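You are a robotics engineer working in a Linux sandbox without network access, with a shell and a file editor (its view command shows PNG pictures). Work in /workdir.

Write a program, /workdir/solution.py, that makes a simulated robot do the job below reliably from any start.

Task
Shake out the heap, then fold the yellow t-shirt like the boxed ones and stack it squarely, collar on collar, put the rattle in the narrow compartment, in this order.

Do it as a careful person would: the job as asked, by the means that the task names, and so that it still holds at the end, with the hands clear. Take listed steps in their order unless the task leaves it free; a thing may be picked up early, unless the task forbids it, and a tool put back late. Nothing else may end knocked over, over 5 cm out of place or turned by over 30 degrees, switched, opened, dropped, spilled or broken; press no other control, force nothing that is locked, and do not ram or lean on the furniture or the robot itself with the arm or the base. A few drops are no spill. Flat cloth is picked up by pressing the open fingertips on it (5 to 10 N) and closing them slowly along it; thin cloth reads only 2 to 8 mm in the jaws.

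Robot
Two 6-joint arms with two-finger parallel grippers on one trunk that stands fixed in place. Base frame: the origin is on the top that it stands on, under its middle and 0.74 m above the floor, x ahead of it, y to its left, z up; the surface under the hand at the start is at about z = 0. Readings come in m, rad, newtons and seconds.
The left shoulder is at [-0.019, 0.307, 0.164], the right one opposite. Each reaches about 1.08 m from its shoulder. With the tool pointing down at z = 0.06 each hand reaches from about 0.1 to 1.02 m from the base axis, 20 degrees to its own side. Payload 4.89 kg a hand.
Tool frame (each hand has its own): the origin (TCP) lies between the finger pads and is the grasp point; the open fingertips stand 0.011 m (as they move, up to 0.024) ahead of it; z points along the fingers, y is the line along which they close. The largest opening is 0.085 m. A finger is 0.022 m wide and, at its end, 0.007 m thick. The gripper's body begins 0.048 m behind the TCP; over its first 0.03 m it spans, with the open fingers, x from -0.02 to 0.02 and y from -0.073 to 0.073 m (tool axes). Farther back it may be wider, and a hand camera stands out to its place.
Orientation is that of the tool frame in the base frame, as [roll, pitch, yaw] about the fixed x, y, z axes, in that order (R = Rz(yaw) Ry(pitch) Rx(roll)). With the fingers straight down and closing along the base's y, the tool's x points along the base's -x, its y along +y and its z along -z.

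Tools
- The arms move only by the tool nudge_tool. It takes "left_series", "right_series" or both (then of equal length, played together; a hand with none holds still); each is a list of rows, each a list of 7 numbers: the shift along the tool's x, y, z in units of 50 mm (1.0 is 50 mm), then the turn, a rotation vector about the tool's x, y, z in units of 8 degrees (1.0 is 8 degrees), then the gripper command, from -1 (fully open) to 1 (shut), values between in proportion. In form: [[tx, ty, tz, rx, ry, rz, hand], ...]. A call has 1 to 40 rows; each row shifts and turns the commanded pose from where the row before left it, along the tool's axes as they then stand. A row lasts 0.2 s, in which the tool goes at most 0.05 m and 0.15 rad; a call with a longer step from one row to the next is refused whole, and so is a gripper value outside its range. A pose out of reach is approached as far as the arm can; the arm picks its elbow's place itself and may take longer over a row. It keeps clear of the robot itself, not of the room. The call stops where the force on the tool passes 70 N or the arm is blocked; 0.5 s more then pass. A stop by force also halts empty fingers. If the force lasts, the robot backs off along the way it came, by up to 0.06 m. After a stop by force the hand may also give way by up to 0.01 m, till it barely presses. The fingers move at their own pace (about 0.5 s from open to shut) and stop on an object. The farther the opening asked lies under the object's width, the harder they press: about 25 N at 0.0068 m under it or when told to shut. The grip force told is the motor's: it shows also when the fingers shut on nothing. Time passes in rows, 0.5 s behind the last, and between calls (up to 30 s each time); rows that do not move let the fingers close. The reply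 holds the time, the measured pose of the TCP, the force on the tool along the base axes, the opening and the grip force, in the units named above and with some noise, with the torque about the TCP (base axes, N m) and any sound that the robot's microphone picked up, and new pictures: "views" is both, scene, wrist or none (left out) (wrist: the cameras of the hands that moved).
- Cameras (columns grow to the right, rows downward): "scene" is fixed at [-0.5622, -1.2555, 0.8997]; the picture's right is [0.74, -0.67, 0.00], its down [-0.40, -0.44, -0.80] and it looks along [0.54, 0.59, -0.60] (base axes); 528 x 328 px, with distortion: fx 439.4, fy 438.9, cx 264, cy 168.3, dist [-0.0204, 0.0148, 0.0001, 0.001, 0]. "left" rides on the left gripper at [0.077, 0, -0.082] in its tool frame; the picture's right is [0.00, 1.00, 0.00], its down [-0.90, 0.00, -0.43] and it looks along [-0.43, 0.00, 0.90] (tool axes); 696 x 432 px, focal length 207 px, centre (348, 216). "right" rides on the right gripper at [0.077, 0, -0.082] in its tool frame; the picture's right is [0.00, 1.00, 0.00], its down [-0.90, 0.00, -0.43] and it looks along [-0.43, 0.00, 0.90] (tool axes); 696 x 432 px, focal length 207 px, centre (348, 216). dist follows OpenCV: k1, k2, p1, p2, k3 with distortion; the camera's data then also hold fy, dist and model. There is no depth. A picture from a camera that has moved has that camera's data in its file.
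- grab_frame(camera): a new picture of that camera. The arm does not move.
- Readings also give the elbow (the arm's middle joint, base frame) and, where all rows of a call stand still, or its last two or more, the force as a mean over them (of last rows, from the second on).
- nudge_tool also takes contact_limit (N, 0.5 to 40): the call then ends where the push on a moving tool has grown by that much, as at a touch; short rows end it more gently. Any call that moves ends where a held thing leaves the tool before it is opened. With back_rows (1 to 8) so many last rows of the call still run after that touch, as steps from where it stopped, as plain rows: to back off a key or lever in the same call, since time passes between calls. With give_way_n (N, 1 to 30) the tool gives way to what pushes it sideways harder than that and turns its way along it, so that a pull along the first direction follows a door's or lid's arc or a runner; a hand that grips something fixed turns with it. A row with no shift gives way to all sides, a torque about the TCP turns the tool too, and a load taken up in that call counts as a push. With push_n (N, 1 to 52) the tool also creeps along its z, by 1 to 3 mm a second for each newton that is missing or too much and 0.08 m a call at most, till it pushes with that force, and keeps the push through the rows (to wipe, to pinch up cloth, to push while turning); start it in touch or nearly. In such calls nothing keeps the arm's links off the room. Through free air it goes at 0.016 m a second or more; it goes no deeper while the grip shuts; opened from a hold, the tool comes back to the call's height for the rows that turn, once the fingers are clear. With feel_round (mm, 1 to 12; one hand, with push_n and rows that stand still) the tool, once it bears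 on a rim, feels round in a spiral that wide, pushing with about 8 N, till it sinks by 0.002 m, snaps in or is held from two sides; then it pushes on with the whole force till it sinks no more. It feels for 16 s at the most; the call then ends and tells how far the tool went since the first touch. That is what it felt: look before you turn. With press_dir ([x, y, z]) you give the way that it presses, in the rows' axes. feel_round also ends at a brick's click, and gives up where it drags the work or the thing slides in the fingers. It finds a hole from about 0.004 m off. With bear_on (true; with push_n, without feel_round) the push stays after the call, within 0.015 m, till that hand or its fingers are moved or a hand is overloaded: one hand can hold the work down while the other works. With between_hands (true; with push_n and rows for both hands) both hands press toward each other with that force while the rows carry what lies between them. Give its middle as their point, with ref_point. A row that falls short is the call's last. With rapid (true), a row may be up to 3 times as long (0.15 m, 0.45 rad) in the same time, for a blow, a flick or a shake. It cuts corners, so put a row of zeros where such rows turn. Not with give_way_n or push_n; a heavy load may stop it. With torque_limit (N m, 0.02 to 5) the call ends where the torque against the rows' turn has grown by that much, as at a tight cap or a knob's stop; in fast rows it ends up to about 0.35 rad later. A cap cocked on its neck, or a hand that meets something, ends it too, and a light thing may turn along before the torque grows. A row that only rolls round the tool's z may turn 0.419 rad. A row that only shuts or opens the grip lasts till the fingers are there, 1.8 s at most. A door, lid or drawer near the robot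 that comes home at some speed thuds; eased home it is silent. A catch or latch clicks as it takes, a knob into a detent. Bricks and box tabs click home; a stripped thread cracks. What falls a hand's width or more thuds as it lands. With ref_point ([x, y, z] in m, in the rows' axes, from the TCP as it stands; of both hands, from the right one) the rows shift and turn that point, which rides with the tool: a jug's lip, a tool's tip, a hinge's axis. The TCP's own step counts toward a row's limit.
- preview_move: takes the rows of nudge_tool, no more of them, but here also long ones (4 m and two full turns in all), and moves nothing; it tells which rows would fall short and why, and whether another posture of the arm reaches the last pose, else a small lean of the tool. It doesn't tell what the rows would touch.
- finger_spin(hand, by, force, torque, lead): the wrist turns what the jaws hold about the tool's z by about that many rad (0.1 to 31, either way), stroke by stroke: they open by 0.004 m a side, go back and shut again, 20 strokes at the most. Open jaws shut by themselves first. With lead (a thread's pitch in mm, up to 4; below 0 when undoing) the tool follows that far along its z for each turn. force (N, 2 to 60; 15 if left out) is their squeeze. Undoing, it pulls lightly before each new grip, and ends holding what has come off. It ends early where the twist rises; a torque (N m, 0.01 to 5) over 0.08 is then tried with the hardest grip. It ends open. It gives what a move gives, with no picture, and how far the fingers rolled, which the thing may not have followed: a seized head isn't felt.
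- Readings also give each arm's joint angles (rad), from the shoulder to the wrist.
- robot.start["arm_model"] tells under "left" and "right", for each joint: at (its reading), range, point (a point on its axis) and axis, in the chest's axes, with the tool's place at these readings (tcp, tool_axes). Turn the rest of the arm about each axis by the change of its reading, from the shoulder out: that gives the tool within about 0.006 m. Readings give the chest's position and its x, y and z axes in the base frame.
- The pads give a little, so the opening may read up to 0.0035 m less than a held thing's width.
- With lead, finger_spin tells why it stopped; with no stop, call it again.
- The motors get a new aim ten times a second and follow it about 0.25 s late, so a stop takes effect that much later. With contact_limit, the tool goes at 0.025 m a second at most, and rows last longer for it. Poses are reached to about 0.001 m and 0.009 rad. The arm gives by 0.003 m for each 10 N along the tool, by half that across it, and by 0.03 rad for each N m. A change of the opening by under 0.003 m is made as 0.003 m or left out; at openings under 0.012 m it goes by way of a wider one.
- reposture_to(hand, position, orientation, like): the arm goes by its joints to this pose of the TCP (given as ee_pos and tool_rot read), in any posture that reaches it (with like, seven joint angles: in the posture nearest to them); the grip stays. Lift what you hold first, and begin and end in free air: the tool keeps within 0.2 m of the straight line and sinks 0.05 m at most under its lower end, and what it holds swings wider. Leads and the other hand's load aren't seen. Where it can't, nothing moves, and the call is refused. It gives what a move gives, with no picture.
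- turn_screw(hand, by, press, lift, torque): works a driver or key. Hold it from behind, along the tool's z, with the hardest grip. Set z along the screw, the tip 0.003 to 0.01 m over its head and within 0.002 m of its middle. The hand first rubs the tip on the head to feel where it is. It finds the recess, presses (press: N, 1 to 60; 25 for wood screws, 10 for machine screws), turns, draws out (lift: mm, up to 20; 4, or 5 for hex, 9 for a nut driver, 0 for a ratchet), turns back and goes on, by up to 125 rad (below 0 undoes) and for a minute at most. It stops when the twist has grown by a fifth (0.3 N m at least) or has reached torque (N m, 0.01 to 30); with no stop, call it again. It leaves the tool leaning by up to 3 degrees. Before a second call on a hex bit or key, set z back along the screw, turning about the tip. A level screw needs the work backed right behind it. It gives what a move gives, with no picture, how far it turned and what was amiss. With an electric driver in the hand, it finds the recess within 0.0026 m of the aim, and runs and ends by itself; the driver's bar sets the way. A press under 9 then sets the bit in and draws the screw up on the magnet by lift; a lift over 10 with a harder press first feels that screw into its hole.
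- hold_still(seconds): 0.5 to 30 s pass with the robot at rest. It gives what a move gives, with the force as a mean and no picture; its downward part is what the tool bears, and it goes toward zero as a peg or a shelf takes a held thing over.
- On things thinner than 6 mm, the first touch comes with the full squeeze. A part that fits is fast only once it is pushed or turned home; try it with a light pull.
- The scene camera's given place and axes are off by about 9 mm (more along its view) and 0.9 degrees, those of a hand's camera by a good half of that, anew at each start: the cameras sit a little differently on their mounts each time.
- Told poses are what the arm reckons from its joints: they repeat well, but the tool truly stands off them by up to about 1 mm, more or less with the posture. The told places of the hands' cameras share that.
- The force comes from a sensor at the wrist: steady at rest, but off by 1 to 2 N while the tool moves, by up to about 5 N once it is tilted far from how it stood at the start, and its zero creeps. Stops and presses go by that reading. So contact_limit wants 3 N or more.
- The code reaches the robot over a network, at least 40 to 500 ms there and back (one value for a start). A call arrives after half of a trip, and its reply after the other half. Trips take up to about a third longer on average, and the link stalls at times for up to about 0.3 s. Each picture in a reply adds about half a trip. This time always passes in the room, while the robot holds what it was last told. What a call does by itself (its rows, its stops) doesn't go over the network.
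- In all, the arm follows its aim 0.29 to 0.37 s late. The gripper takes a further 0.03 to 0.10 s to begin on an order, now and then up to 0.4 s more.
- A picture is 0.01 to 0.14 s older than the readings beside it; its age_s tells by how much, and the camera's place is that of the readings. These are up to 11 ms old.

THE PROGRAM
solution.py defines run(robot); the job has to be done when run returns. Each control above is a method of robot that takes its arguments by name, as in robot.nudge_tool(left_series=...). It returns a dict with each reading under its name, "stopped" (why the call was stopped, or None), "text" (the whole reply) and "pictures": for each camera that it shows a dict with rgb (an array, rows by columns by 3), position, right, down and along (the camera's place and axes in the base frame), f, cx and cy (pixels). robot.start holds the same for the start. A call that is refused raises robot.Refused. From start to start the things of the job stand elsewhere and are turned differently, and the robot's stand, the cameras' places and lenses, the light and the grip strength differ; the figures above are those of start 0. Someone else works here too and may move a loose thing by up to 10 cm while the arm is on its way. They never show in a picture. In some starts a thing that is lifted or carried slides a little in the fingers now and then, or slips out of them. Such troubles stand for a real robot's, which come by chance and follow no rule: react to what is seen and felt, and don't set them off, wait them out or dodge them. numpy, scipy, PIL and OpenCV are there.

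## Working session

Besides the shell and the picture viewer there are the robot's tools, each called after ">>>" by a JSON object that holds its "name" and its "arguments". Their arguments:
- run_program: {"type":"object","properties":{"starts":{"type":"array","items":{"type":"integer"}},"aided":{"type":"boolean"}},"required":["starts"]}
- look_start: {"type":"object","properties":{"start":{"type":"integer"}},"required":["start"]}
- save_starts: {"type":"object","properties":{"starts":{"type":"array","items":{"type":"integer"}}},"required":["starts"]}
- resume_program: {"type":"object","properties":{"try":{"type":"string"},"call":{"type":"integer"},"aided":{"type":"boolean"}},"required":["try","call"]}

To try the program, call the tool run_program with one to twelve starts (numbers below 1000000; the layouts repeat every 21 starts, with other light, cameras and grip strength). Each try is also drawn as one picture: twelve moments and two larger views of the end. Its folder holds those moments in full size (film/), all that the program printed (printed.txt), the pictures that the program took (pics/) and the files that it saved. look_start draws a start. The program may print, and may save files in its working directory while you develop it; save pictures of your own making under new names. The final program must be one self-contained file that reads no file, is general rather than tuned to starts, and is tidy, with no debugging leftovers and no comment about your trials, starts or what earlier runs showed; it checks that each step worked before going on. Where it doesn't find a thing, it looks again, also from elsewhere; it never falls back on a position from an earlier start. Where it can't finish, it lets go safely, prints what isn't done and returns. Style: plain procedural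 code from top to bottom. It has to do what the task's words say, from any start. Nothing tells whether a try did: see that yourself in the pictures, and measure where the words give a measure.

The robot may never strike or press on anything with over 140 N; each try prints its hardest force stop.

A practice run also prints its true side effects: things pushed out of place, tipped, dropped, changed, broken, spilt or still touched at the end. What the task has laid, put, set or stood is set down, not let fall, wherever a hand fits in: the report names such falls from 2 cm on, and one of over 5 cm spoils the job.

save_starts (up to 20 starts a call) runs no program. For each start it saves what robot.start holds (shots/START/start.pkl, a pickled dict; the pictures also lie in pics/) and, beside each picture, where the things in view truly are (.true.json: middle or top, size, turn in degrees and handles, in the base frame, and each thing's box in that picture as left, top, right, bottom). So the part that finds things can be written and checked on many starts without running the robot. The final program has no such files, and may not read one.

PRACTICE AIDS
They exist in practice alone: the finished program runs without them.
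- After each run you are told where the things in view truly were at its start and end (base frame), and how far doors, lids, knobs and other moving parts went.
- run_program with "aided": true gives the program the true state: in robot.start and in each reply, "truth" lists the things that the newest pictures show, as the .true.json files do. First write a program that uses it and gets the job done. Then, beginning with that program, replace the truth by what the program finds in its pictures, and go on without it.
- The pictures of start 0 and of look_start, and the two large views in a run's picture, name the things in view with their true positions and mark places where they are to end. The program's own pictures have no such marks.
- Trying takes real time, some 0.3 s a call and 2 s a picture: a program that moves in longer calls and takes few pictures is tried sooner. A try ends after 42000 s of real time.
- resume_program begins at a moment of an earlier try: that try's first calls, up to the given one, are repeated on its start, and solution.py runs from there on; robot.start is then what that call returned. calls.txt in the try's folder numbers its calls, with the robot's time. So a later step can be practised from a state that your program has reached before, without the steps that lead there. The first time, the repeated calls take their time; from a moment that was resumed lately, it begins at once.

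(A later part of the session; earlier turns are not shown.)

View /workdir/v/a.png

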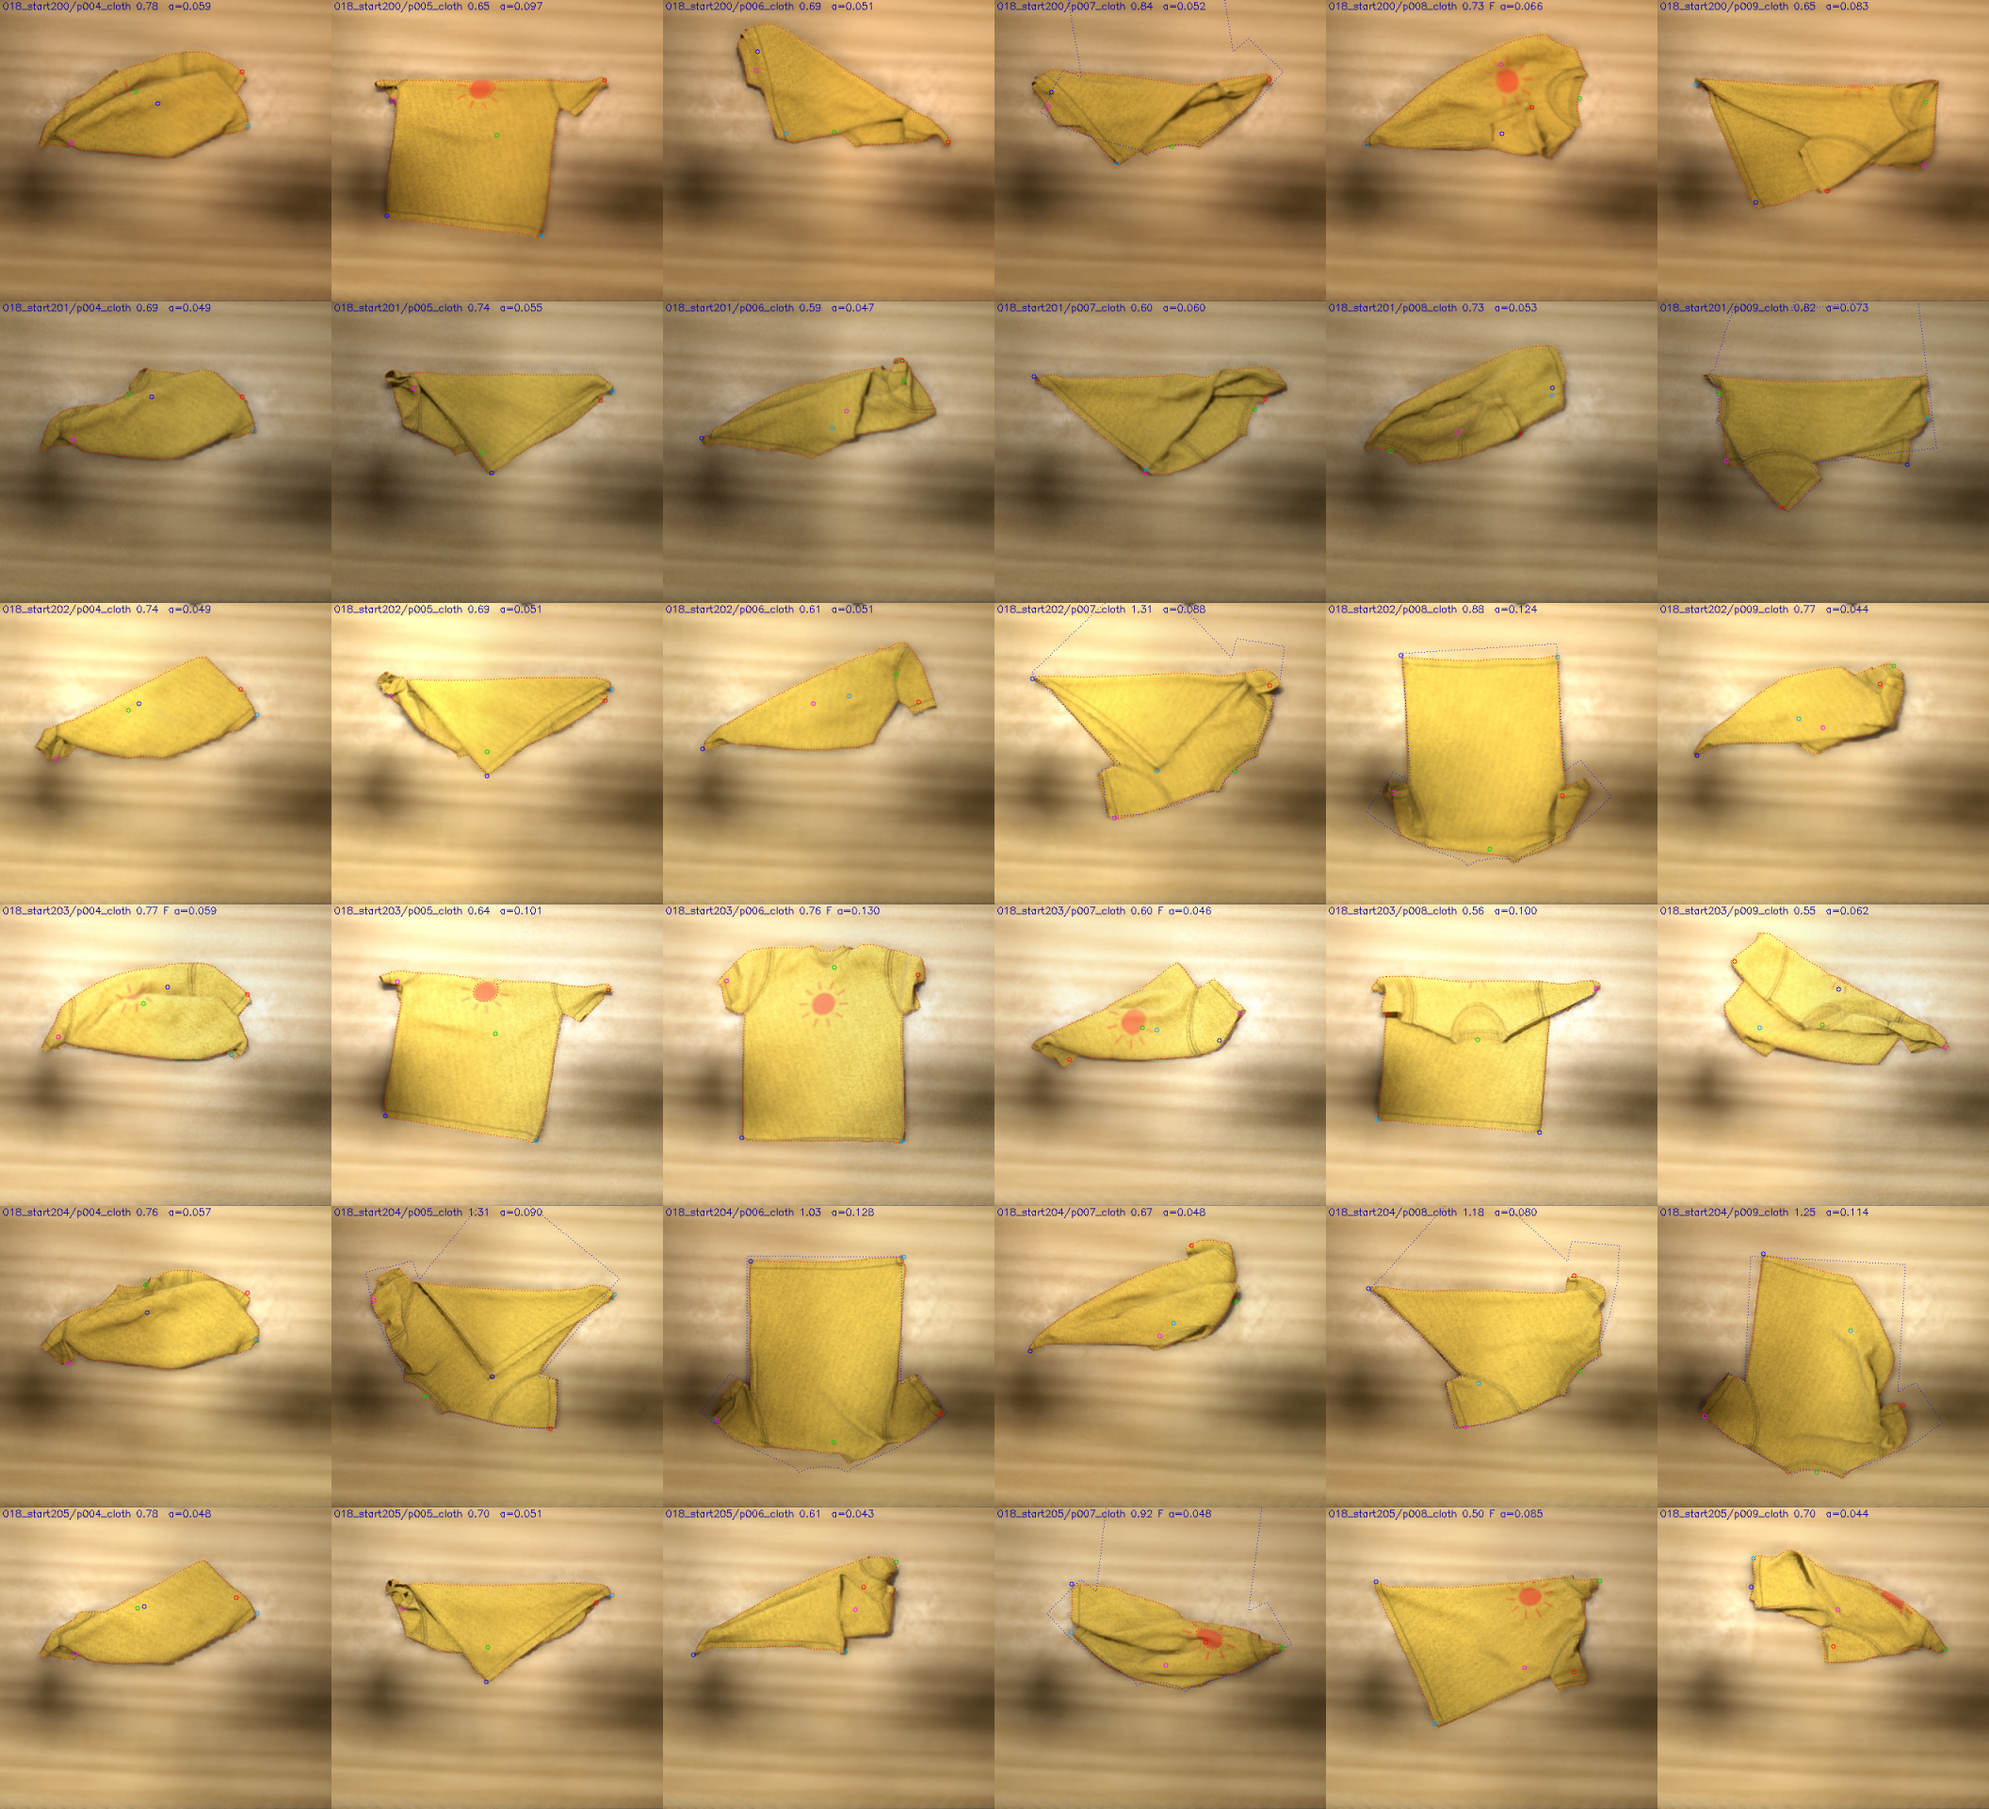

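View /workdir/v/b.png

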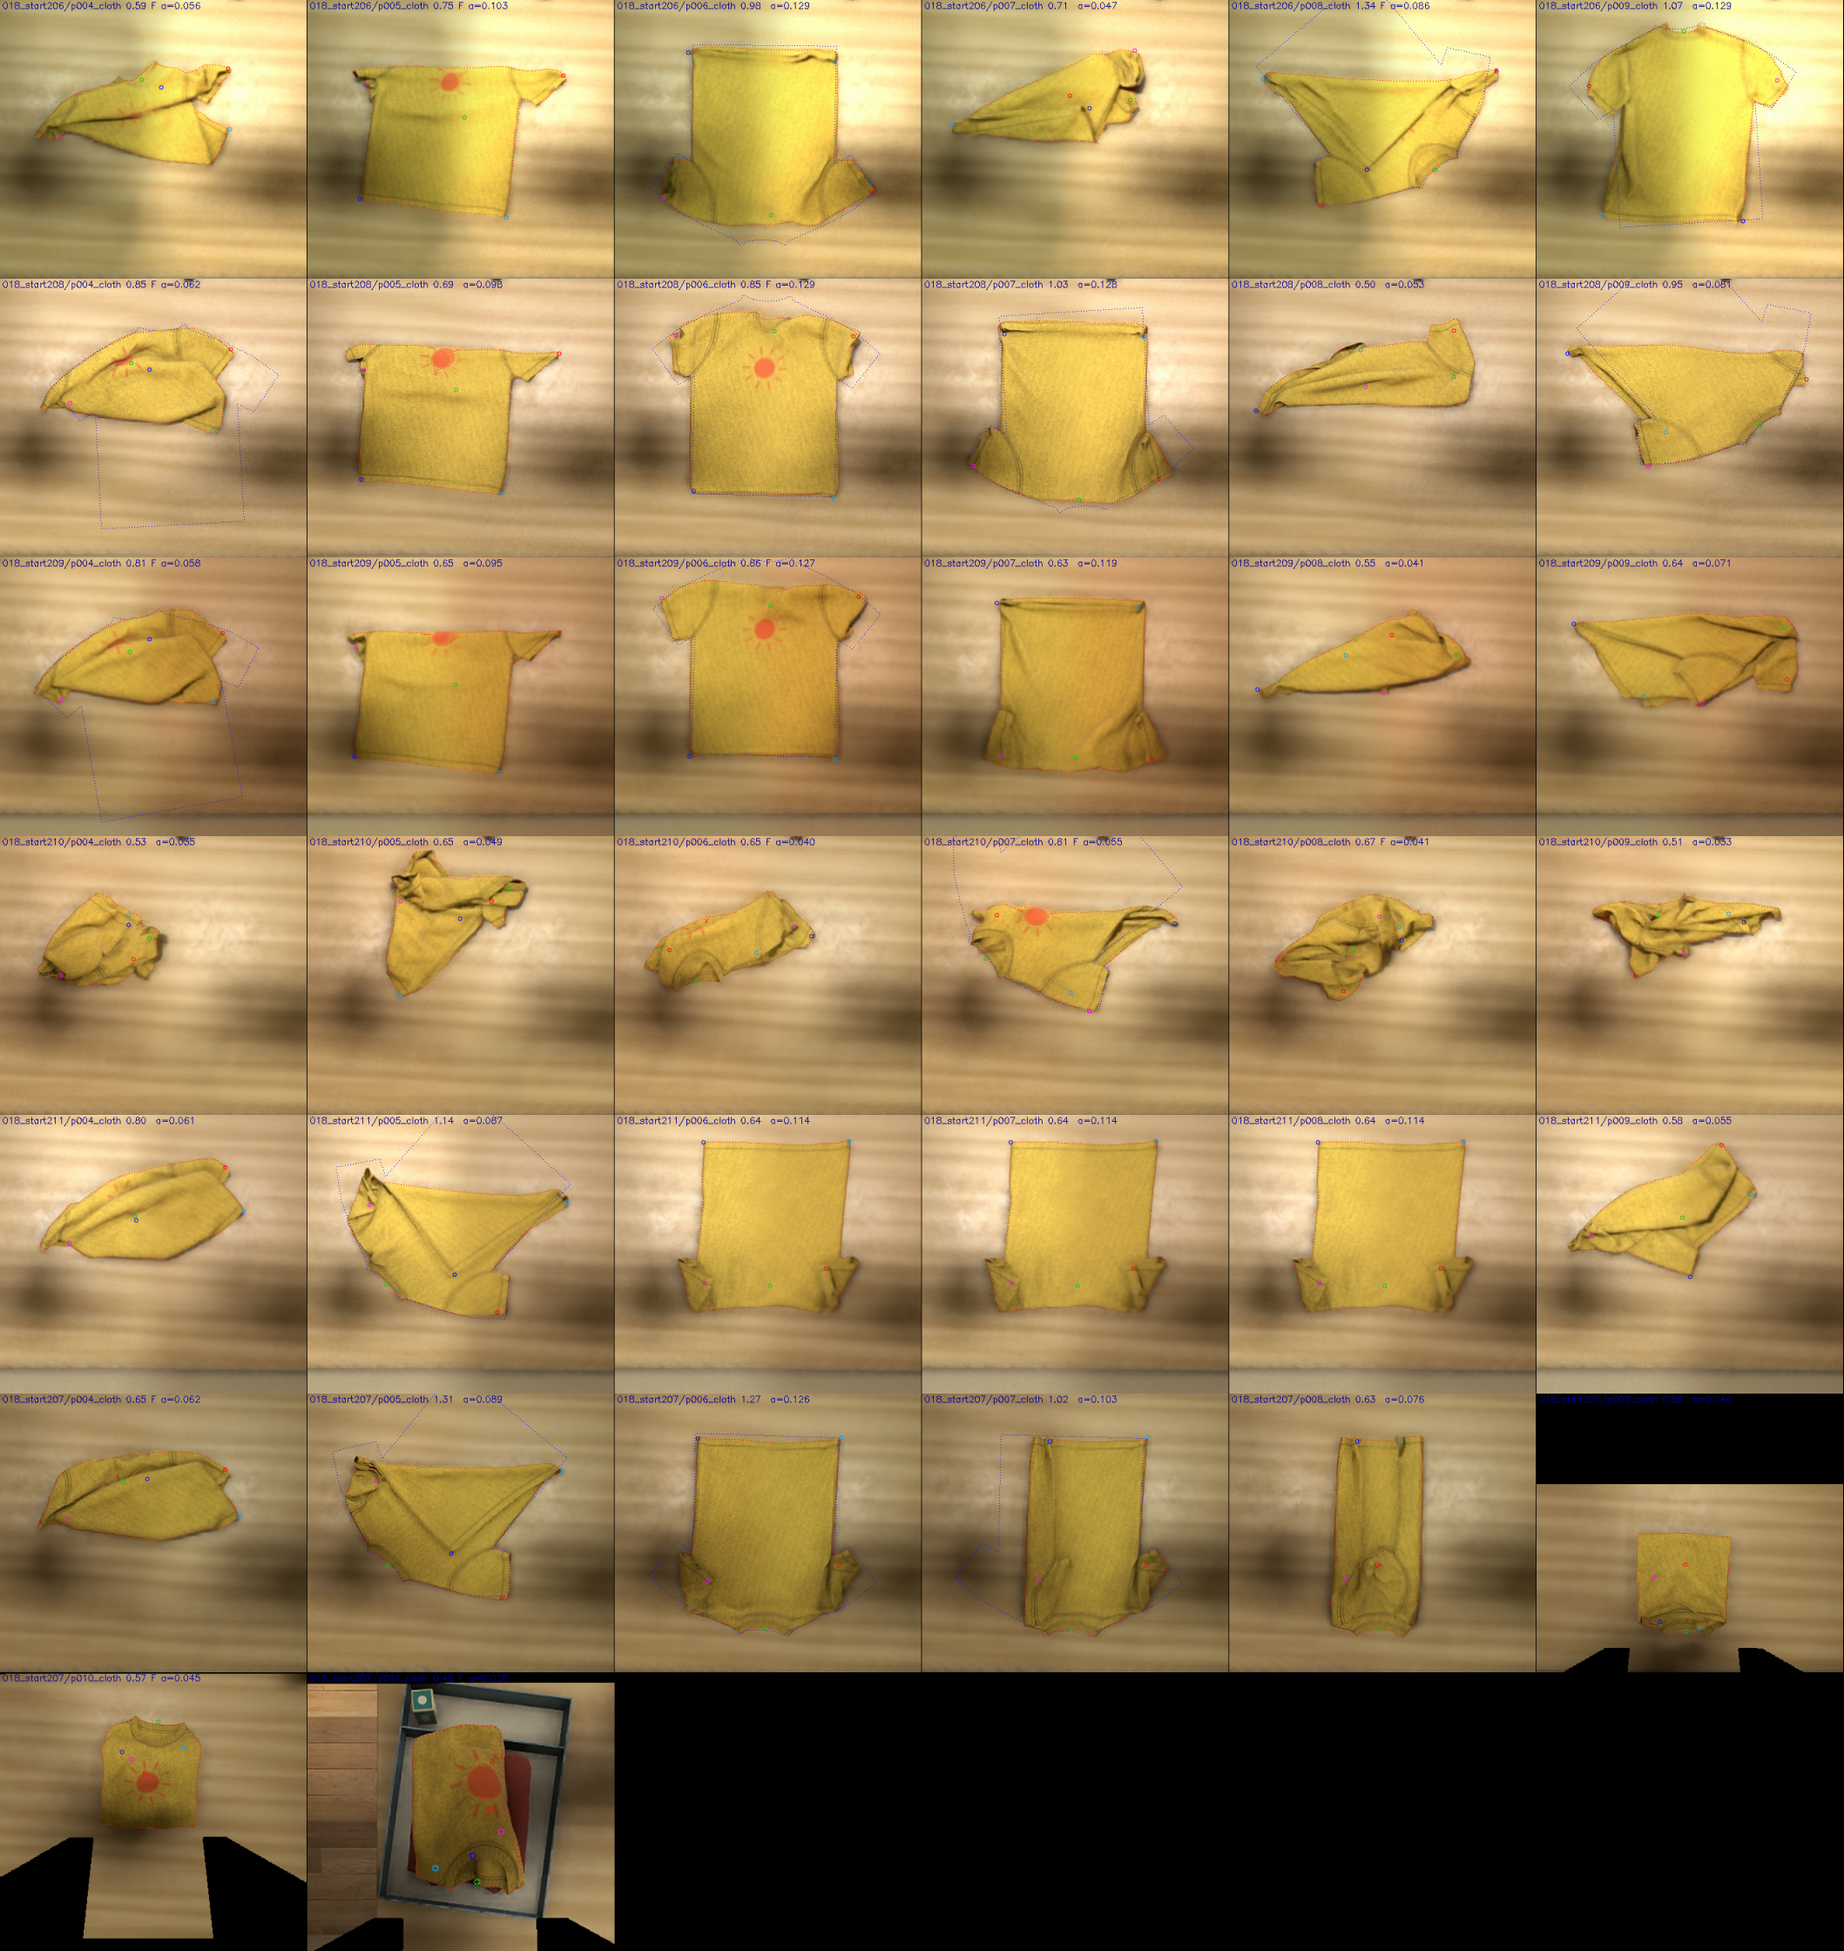

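```bash
cd /workdir; R=runs/018_start; python dev/big.py v/a.png 4 1.35 ${R}202/p008_cloth.pkl ${R}203/p006_cloth.pkl ${R}204/p006_cloth.pkl ${R}204/p009_cloth.pkl ${R}206/p006_cloth.pkl ${R}206/p009_cloth.pkl ${R}208/p006_cloth.pkl ${R}208/p007_cloth.pkl ${R}209/p006_cloth.pkl ${R}209/p007_cloth.pkl ${R}211/p006_cloth.pkl ${R}207/p006_cloth.pkl; RAW=1 python dev/big.py v/b.png 3 1.8 ${R}207/p00[789]_cloth.pkl ${R}207/p01[01]_cloth.pkl ${R}207/p012_scene.pkl; grep -n "" ${R}207/log.txt | sed -n '/STAGE t=82/,/STAGE t=183/p' | cut -c1-250
```

```text
35:STAGE t=82 flat score 1.27 front False col 0.8/0.9 sho 1.0/1.0 sle 0.3/0.1 cuf 0.6/0.0 sid 1.0/1.0 hem 0.3/0.2
36:  plan room 0.027 cpu 0.0 {'left': array([ 0.258, -0.166, -0.003, -1.864,  0.   , -0.   ,  0.028]), 'right': array([ 0.518, -0.203, -0.003, -1.864, -0.   ,  0.   ,  0.028])}  
37: 32 move 18 rows t=87.6 dt=6.0 real 78 l [ 0.258 -0.167  0.026] w=0.0283 F=[-1.2, 0.8, 9.8] r [ 0.518 -0.202  0.027] w=0.0289 F=[-2.0, 1.1, 14.3] 
38: 33 move  6 rows t=89.8 dt=2.2 real 225 l [ 0.259 -0.147  0.042] w=0.0031 F=[0.0, 0.1, -0.4] r [ 0.518 -0.18   0.052] w=0.0047 F=[0.0, 1.4, -0.3] 
39: 34 move 15 rows t=93.9 dt=4.1 real 303 l [ 0.262 -0.053  0.154] w=0.0247 F=[-0.3, 0.0, -0.6] r [ 0.524 -0.032  0.154] w=0.0244 F=[-0.3, 1.4, -0.7] 
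40: 35 move 14 rows t=97.8 dt=3.9 real 18 l [0.43  0.1   0.314] w=0.0853 F=[-0.2, -0.3, -0.2] r [ 0.43  -0.18   0.313] w=0.0853 F=[0.1, 1.5, -1.2] 
41:  p007 cloth size 0.1034 whole True print 0 {'centre': [0.458, -0.02, 0.006], 'corners': [[0.233, 0.126, 0.005], [0.237, -0.124, 0.011], [0.637, -0.144, 0.009], [0.6, 0.117, 0.011]], 'top_z': 0.029, 'own_corners': [[0.242, -0.085, 0.014], [0.233, 
42:  plan room 0.033 cpu 0.0 {'left': array([ 0.524,  0.136, -0.003, -1.842, -0.   ,  0.   ,  0.032]), 'right': array([ 0.268,  0.104, -0.003, -1.842,  0.   , -0.   ,  0.028])}  
43: 38 move 18 rows t=104.2 dt=6.4 real 134 l [0.525 0.135 0.026] w=0.0328 F=[-1.3, -1.4, 15.2] r [0.268 0.103 0.026] w=0.0281 F=[-2.7, 0.4, 12.9] 
44: 39 move  6 rows t=106.4 dt=2.2 real 160 l [0.523 0.108 0.057] w=0.0047 F=[-0.2, 0.1, -0.1] r [0.267 0.082 0.043] w=0.0029 F=[0.1, 0.4, -0.9] 
45: 40 move 15 rows t=110.6 dt=4.2 real 202 l [ 0.518 -0.071  0.153] w=0.0237 F=[0.0, 0.1, 0.1] r [ 0.263 -0.024  0.154] w=0.0252 F=[-0.9, 0.8, -0.6] 
46: 41 move 14 rows t=114.3 dt=3.7 real 13 l [0.43  0.1   0.314] w=0.0853 F=[-0.3, -0.2, -0.1] r [ 0.43  -0.179  0.314] w=0.0853 F=[-0.4, 1.6, -0.4] 
47:  p008 cloth size 0.0765 whole True print 0 {'centre': [0.456, -0.044, 0.008], 'corners': [[0.236, -0.124, 0.011], [0.637, -0.145, 0.009], [0.662, 0.014, 0.002], [0.23, 0.057, 0.003]], 'top_z': 0.035, 'own_corners': [[0.242, -0.086, 0.014], [0.238
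48:STAGE t=114 strip {'origin': array([ 0.661, -0.049]), 'axis': array([-0.999,  0.038]), 'length': np.float64(0.4294960053303519), 'width': np.float64(0.1863240659008657)} {'origin': array([ 0.661, -0.04 ]), 'axis': array([-1.   , -0.026])}
49:  plan room 0.023 cpu 0.9 {'left': array([  0.253,   0.03 ,  -0.003, -92.151,  -0.296,  -7.888,   0.035]), 'right': array([ 0.256, -0.098, -0.003, 87.849,  0.296,  7.888,  0.035])}  
50: 44 move 12 rows t=119.8 dt=5.5 real 42 l [0.254 0.032 0.027] w=0.0351 F=[-4.2, 7.6, 30.6] r [ 0.258 -0.1    0.026] w=0.0369 F=[0.5, -1.1, 17.8] 
51: 45 move  1 rows t=121.0 dt=1.2 real 54 l [0.254 0.033 0.03 ] w=0.0348 F=[-0.3, 0.0, 0.4] r [ 0.256 -0.1    0.027] w=0.0359 F=[-0.4, 0.3, 7.1] 
52: 46 move  1 rows t=122.2 dt=1.2 real 44 l [0.254 0.033 0.029] w=0.0348 F=[-0.2, -1.0, 3.7] 
53: 47 move  7 rows t=124.5 dt=2.3 real 114 l [0.292 0.033 0.092] w=0.0044 F=[0.0, 0.1, -0.3] r [ 0.294 -0.102  0.09 ] w=0.0073 F=[-1.1, 0.3, -0.2] 
54: 48 move 19 rows t=129.5 dt=5.0 real 263 l [0.641 0.021 0.154] w=0.0244 F=[0.2, 0.0, -0.3] r [ 0.627 -0.116  0.153] w=0.0244 F=[-0.4, 0.9, -1.0] 
55: 49 move 14 rows t=133.3 dt=3.8 real 23 l [0.42  0.36  0.222] w=0.0853 F=[0.4, -0.1, 0.0] r [ 0.57  -0.044  0.244] w=0.0853 F=[-0.3, 1.3, -0.8] 
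56:  p009 cloth size 0.0397 whole True print 0 {'centre': [0.536, -0.047, 0.013], 'corners': [[0.439, -0.141, 0.012], [0.634, -0.145, 0.009], [0.662, 0.015, 0.002], [0.447, 0.054, 0.019]], 'top_z': 0.052, 'own_corners': [[0.63, -0.095, 0.009], [0.646
57:STAGE t=133 pack {'origin': array([ 0.659, -0.05 ]), 'axis': array([-1.   ,  0.027]), 'length': np.float64(0.21792220021621467), 'width': np.float64(0.19507870950888778)}
58:  plan room 0.023 cpu 0.0 {'left': array([  0.458,   0.019,  -0.003, -91.53 ,  -0.211,  -7.917,   0.035]), 'right': array([ 0.453, -0.109, -0.003, 88.47 ,  0.211,  7.917,  0.035])}  
59: 51 move 18 rows t=138.5 dt=5.2 real 94 l [0.461 0.022 0.029] w=0.0377 F=[4.5, 0.0, 17.0] r [ 0.456 -0.112  0.029] w=0.0372 F=[3.6, -0.9, 17.2] 
60: 52 move  1 rows t=139.7 dt=1.2 real 82 l [0.459 0.022 0.028] w=0.0377 F=[1.8, 0.3, 8.9] r [ 0.455 -0.112  0.029] w=0.0364 F=[2.1, 0.0, 12.5] 
61: 53 move  6 rows t=142.0 dt=2.3 real 132 l [0.464 0.022 0.059] w=0.0068 F=[0.4, -0.1, -0.6] r [ 0.46  -0.112  0.059] w=0.0073 F=[-0.1, 1.0, -0.9] 
62: 54 move 26 rows t=148.1 dt=6.1 real 201 l [0.486 0.022 0.155] w=0.0299 F=[-0.1, 0.1, -0.2] r [ 0.48  -0.112  0.154] w=0.0296 F=[-1.0, 1.1, -1.1] 
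63: 55 move 14 rows t=151.9 dt=3.8 real 12 l [0.419 0.359 0.223] w=0.0853 F=[-0.2, 0.0, 0.1] r [ 0.376 -0.042  0.243] w=0.0853 F=[-0.2, 0.8, -0.7] 
64:  p010 cloth size 0.0452 whole True print 1093 {'centre': [0.368, -0.039, 0.016], 'corners': [[0.252, -0.12, 0.005], [0.453, -0.141, 0.02], [0.459, 0.051, 0.033], [0.243, 0.038, 0.002]], 'top_z': 0.041, 'own_corners': [[0.311, -0.098, 0.002], [0.3
65:STAGE t=152 front up {'origin': array([ 0.236, -0.03 ]), 'axis': array([ 0.998, -0.058]), 'length': np.float64(0.23976961437421285), 'width': np.float64(0.2033905247012241)}
66:  plan room 0.035 cpu 0.0 {'right': array([  0.457,  -0.043,   0.017,  86.697, -34.942,   2.016,   0.055])}  
67: 57 move 17 rows t=156.9 dt=5.0 real 12 l [0.421 0.36  0.224] w=0.0853 F=[-0.4, 0.3, -0.1] r [ 0.471 -0.043  0.037] w=0.0551 F=[-0.1, 2.3, -0.8] 
68: 58 move  1 rows t=158.4 dt=1.5 real 4 r [ 0.472 -0.043  0.035] w=0.0556 F=[0.6, 3.1, 2.2] 
69: 59 move  1 rows t=159.6 dt=1.2 real 4 r [ 0.473 -0.043  0.032] w=0.0559 F=[1.3, 1.9, 3.0] 
70: 60 move  6 rows t=161.8 dt=2.2 real 58 r [ 0.479 -0.044  0.054] w=0.0036 F=[-0.1, 1.5, -1.2] 
71: 61 move 40 rows t=170.7 dt=8.9 real 392 r [ 0.511 -0.935  0.112] w=0.0036 F=[-1.2, 0.6, 0.0] 
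72: 62 move 32 rows t=178.1 dt=7.4 real 197 r [ 0.127 -0.752  0.169] w=0.0299 F=[-0.7, 0.3, 0.5] 
73: 63 move 17 rows t=182.7 dt=4.6 real 10 l [0.421 0.36  0.224] w=0.0853 F=[-0.1, 0.5, 0.1] r [ 0.379 -0.766  0.244] w=0.0853 F=[-0.7, 1.0, -0.4] 
74:  p011 cloth size 0.0280 whole True print 200 {'centre': [0.259, -0.772, 0.065], 'corners': [[0.148, -0.732, 0.066], [0.161, -0.847, 0.057], [0.362, -0.842, 0.062], [0.369, -0.686, 0.05]], 'top_z': 0.097, 'own_corners': [[0.331, -0.763, 0.055], [0
75:STAGE t=183 stacked {'origin': array([ 0.385, -0.779]), 'axis': array([-1.   , -0.018]), 'length': np.float64(0.23880693727268976), 'width': np.float64(0.13137672855363325)} {'origin': array([ 0.386, -0.777]), 'axis': array([-0.995,  0.099]), 'top
```

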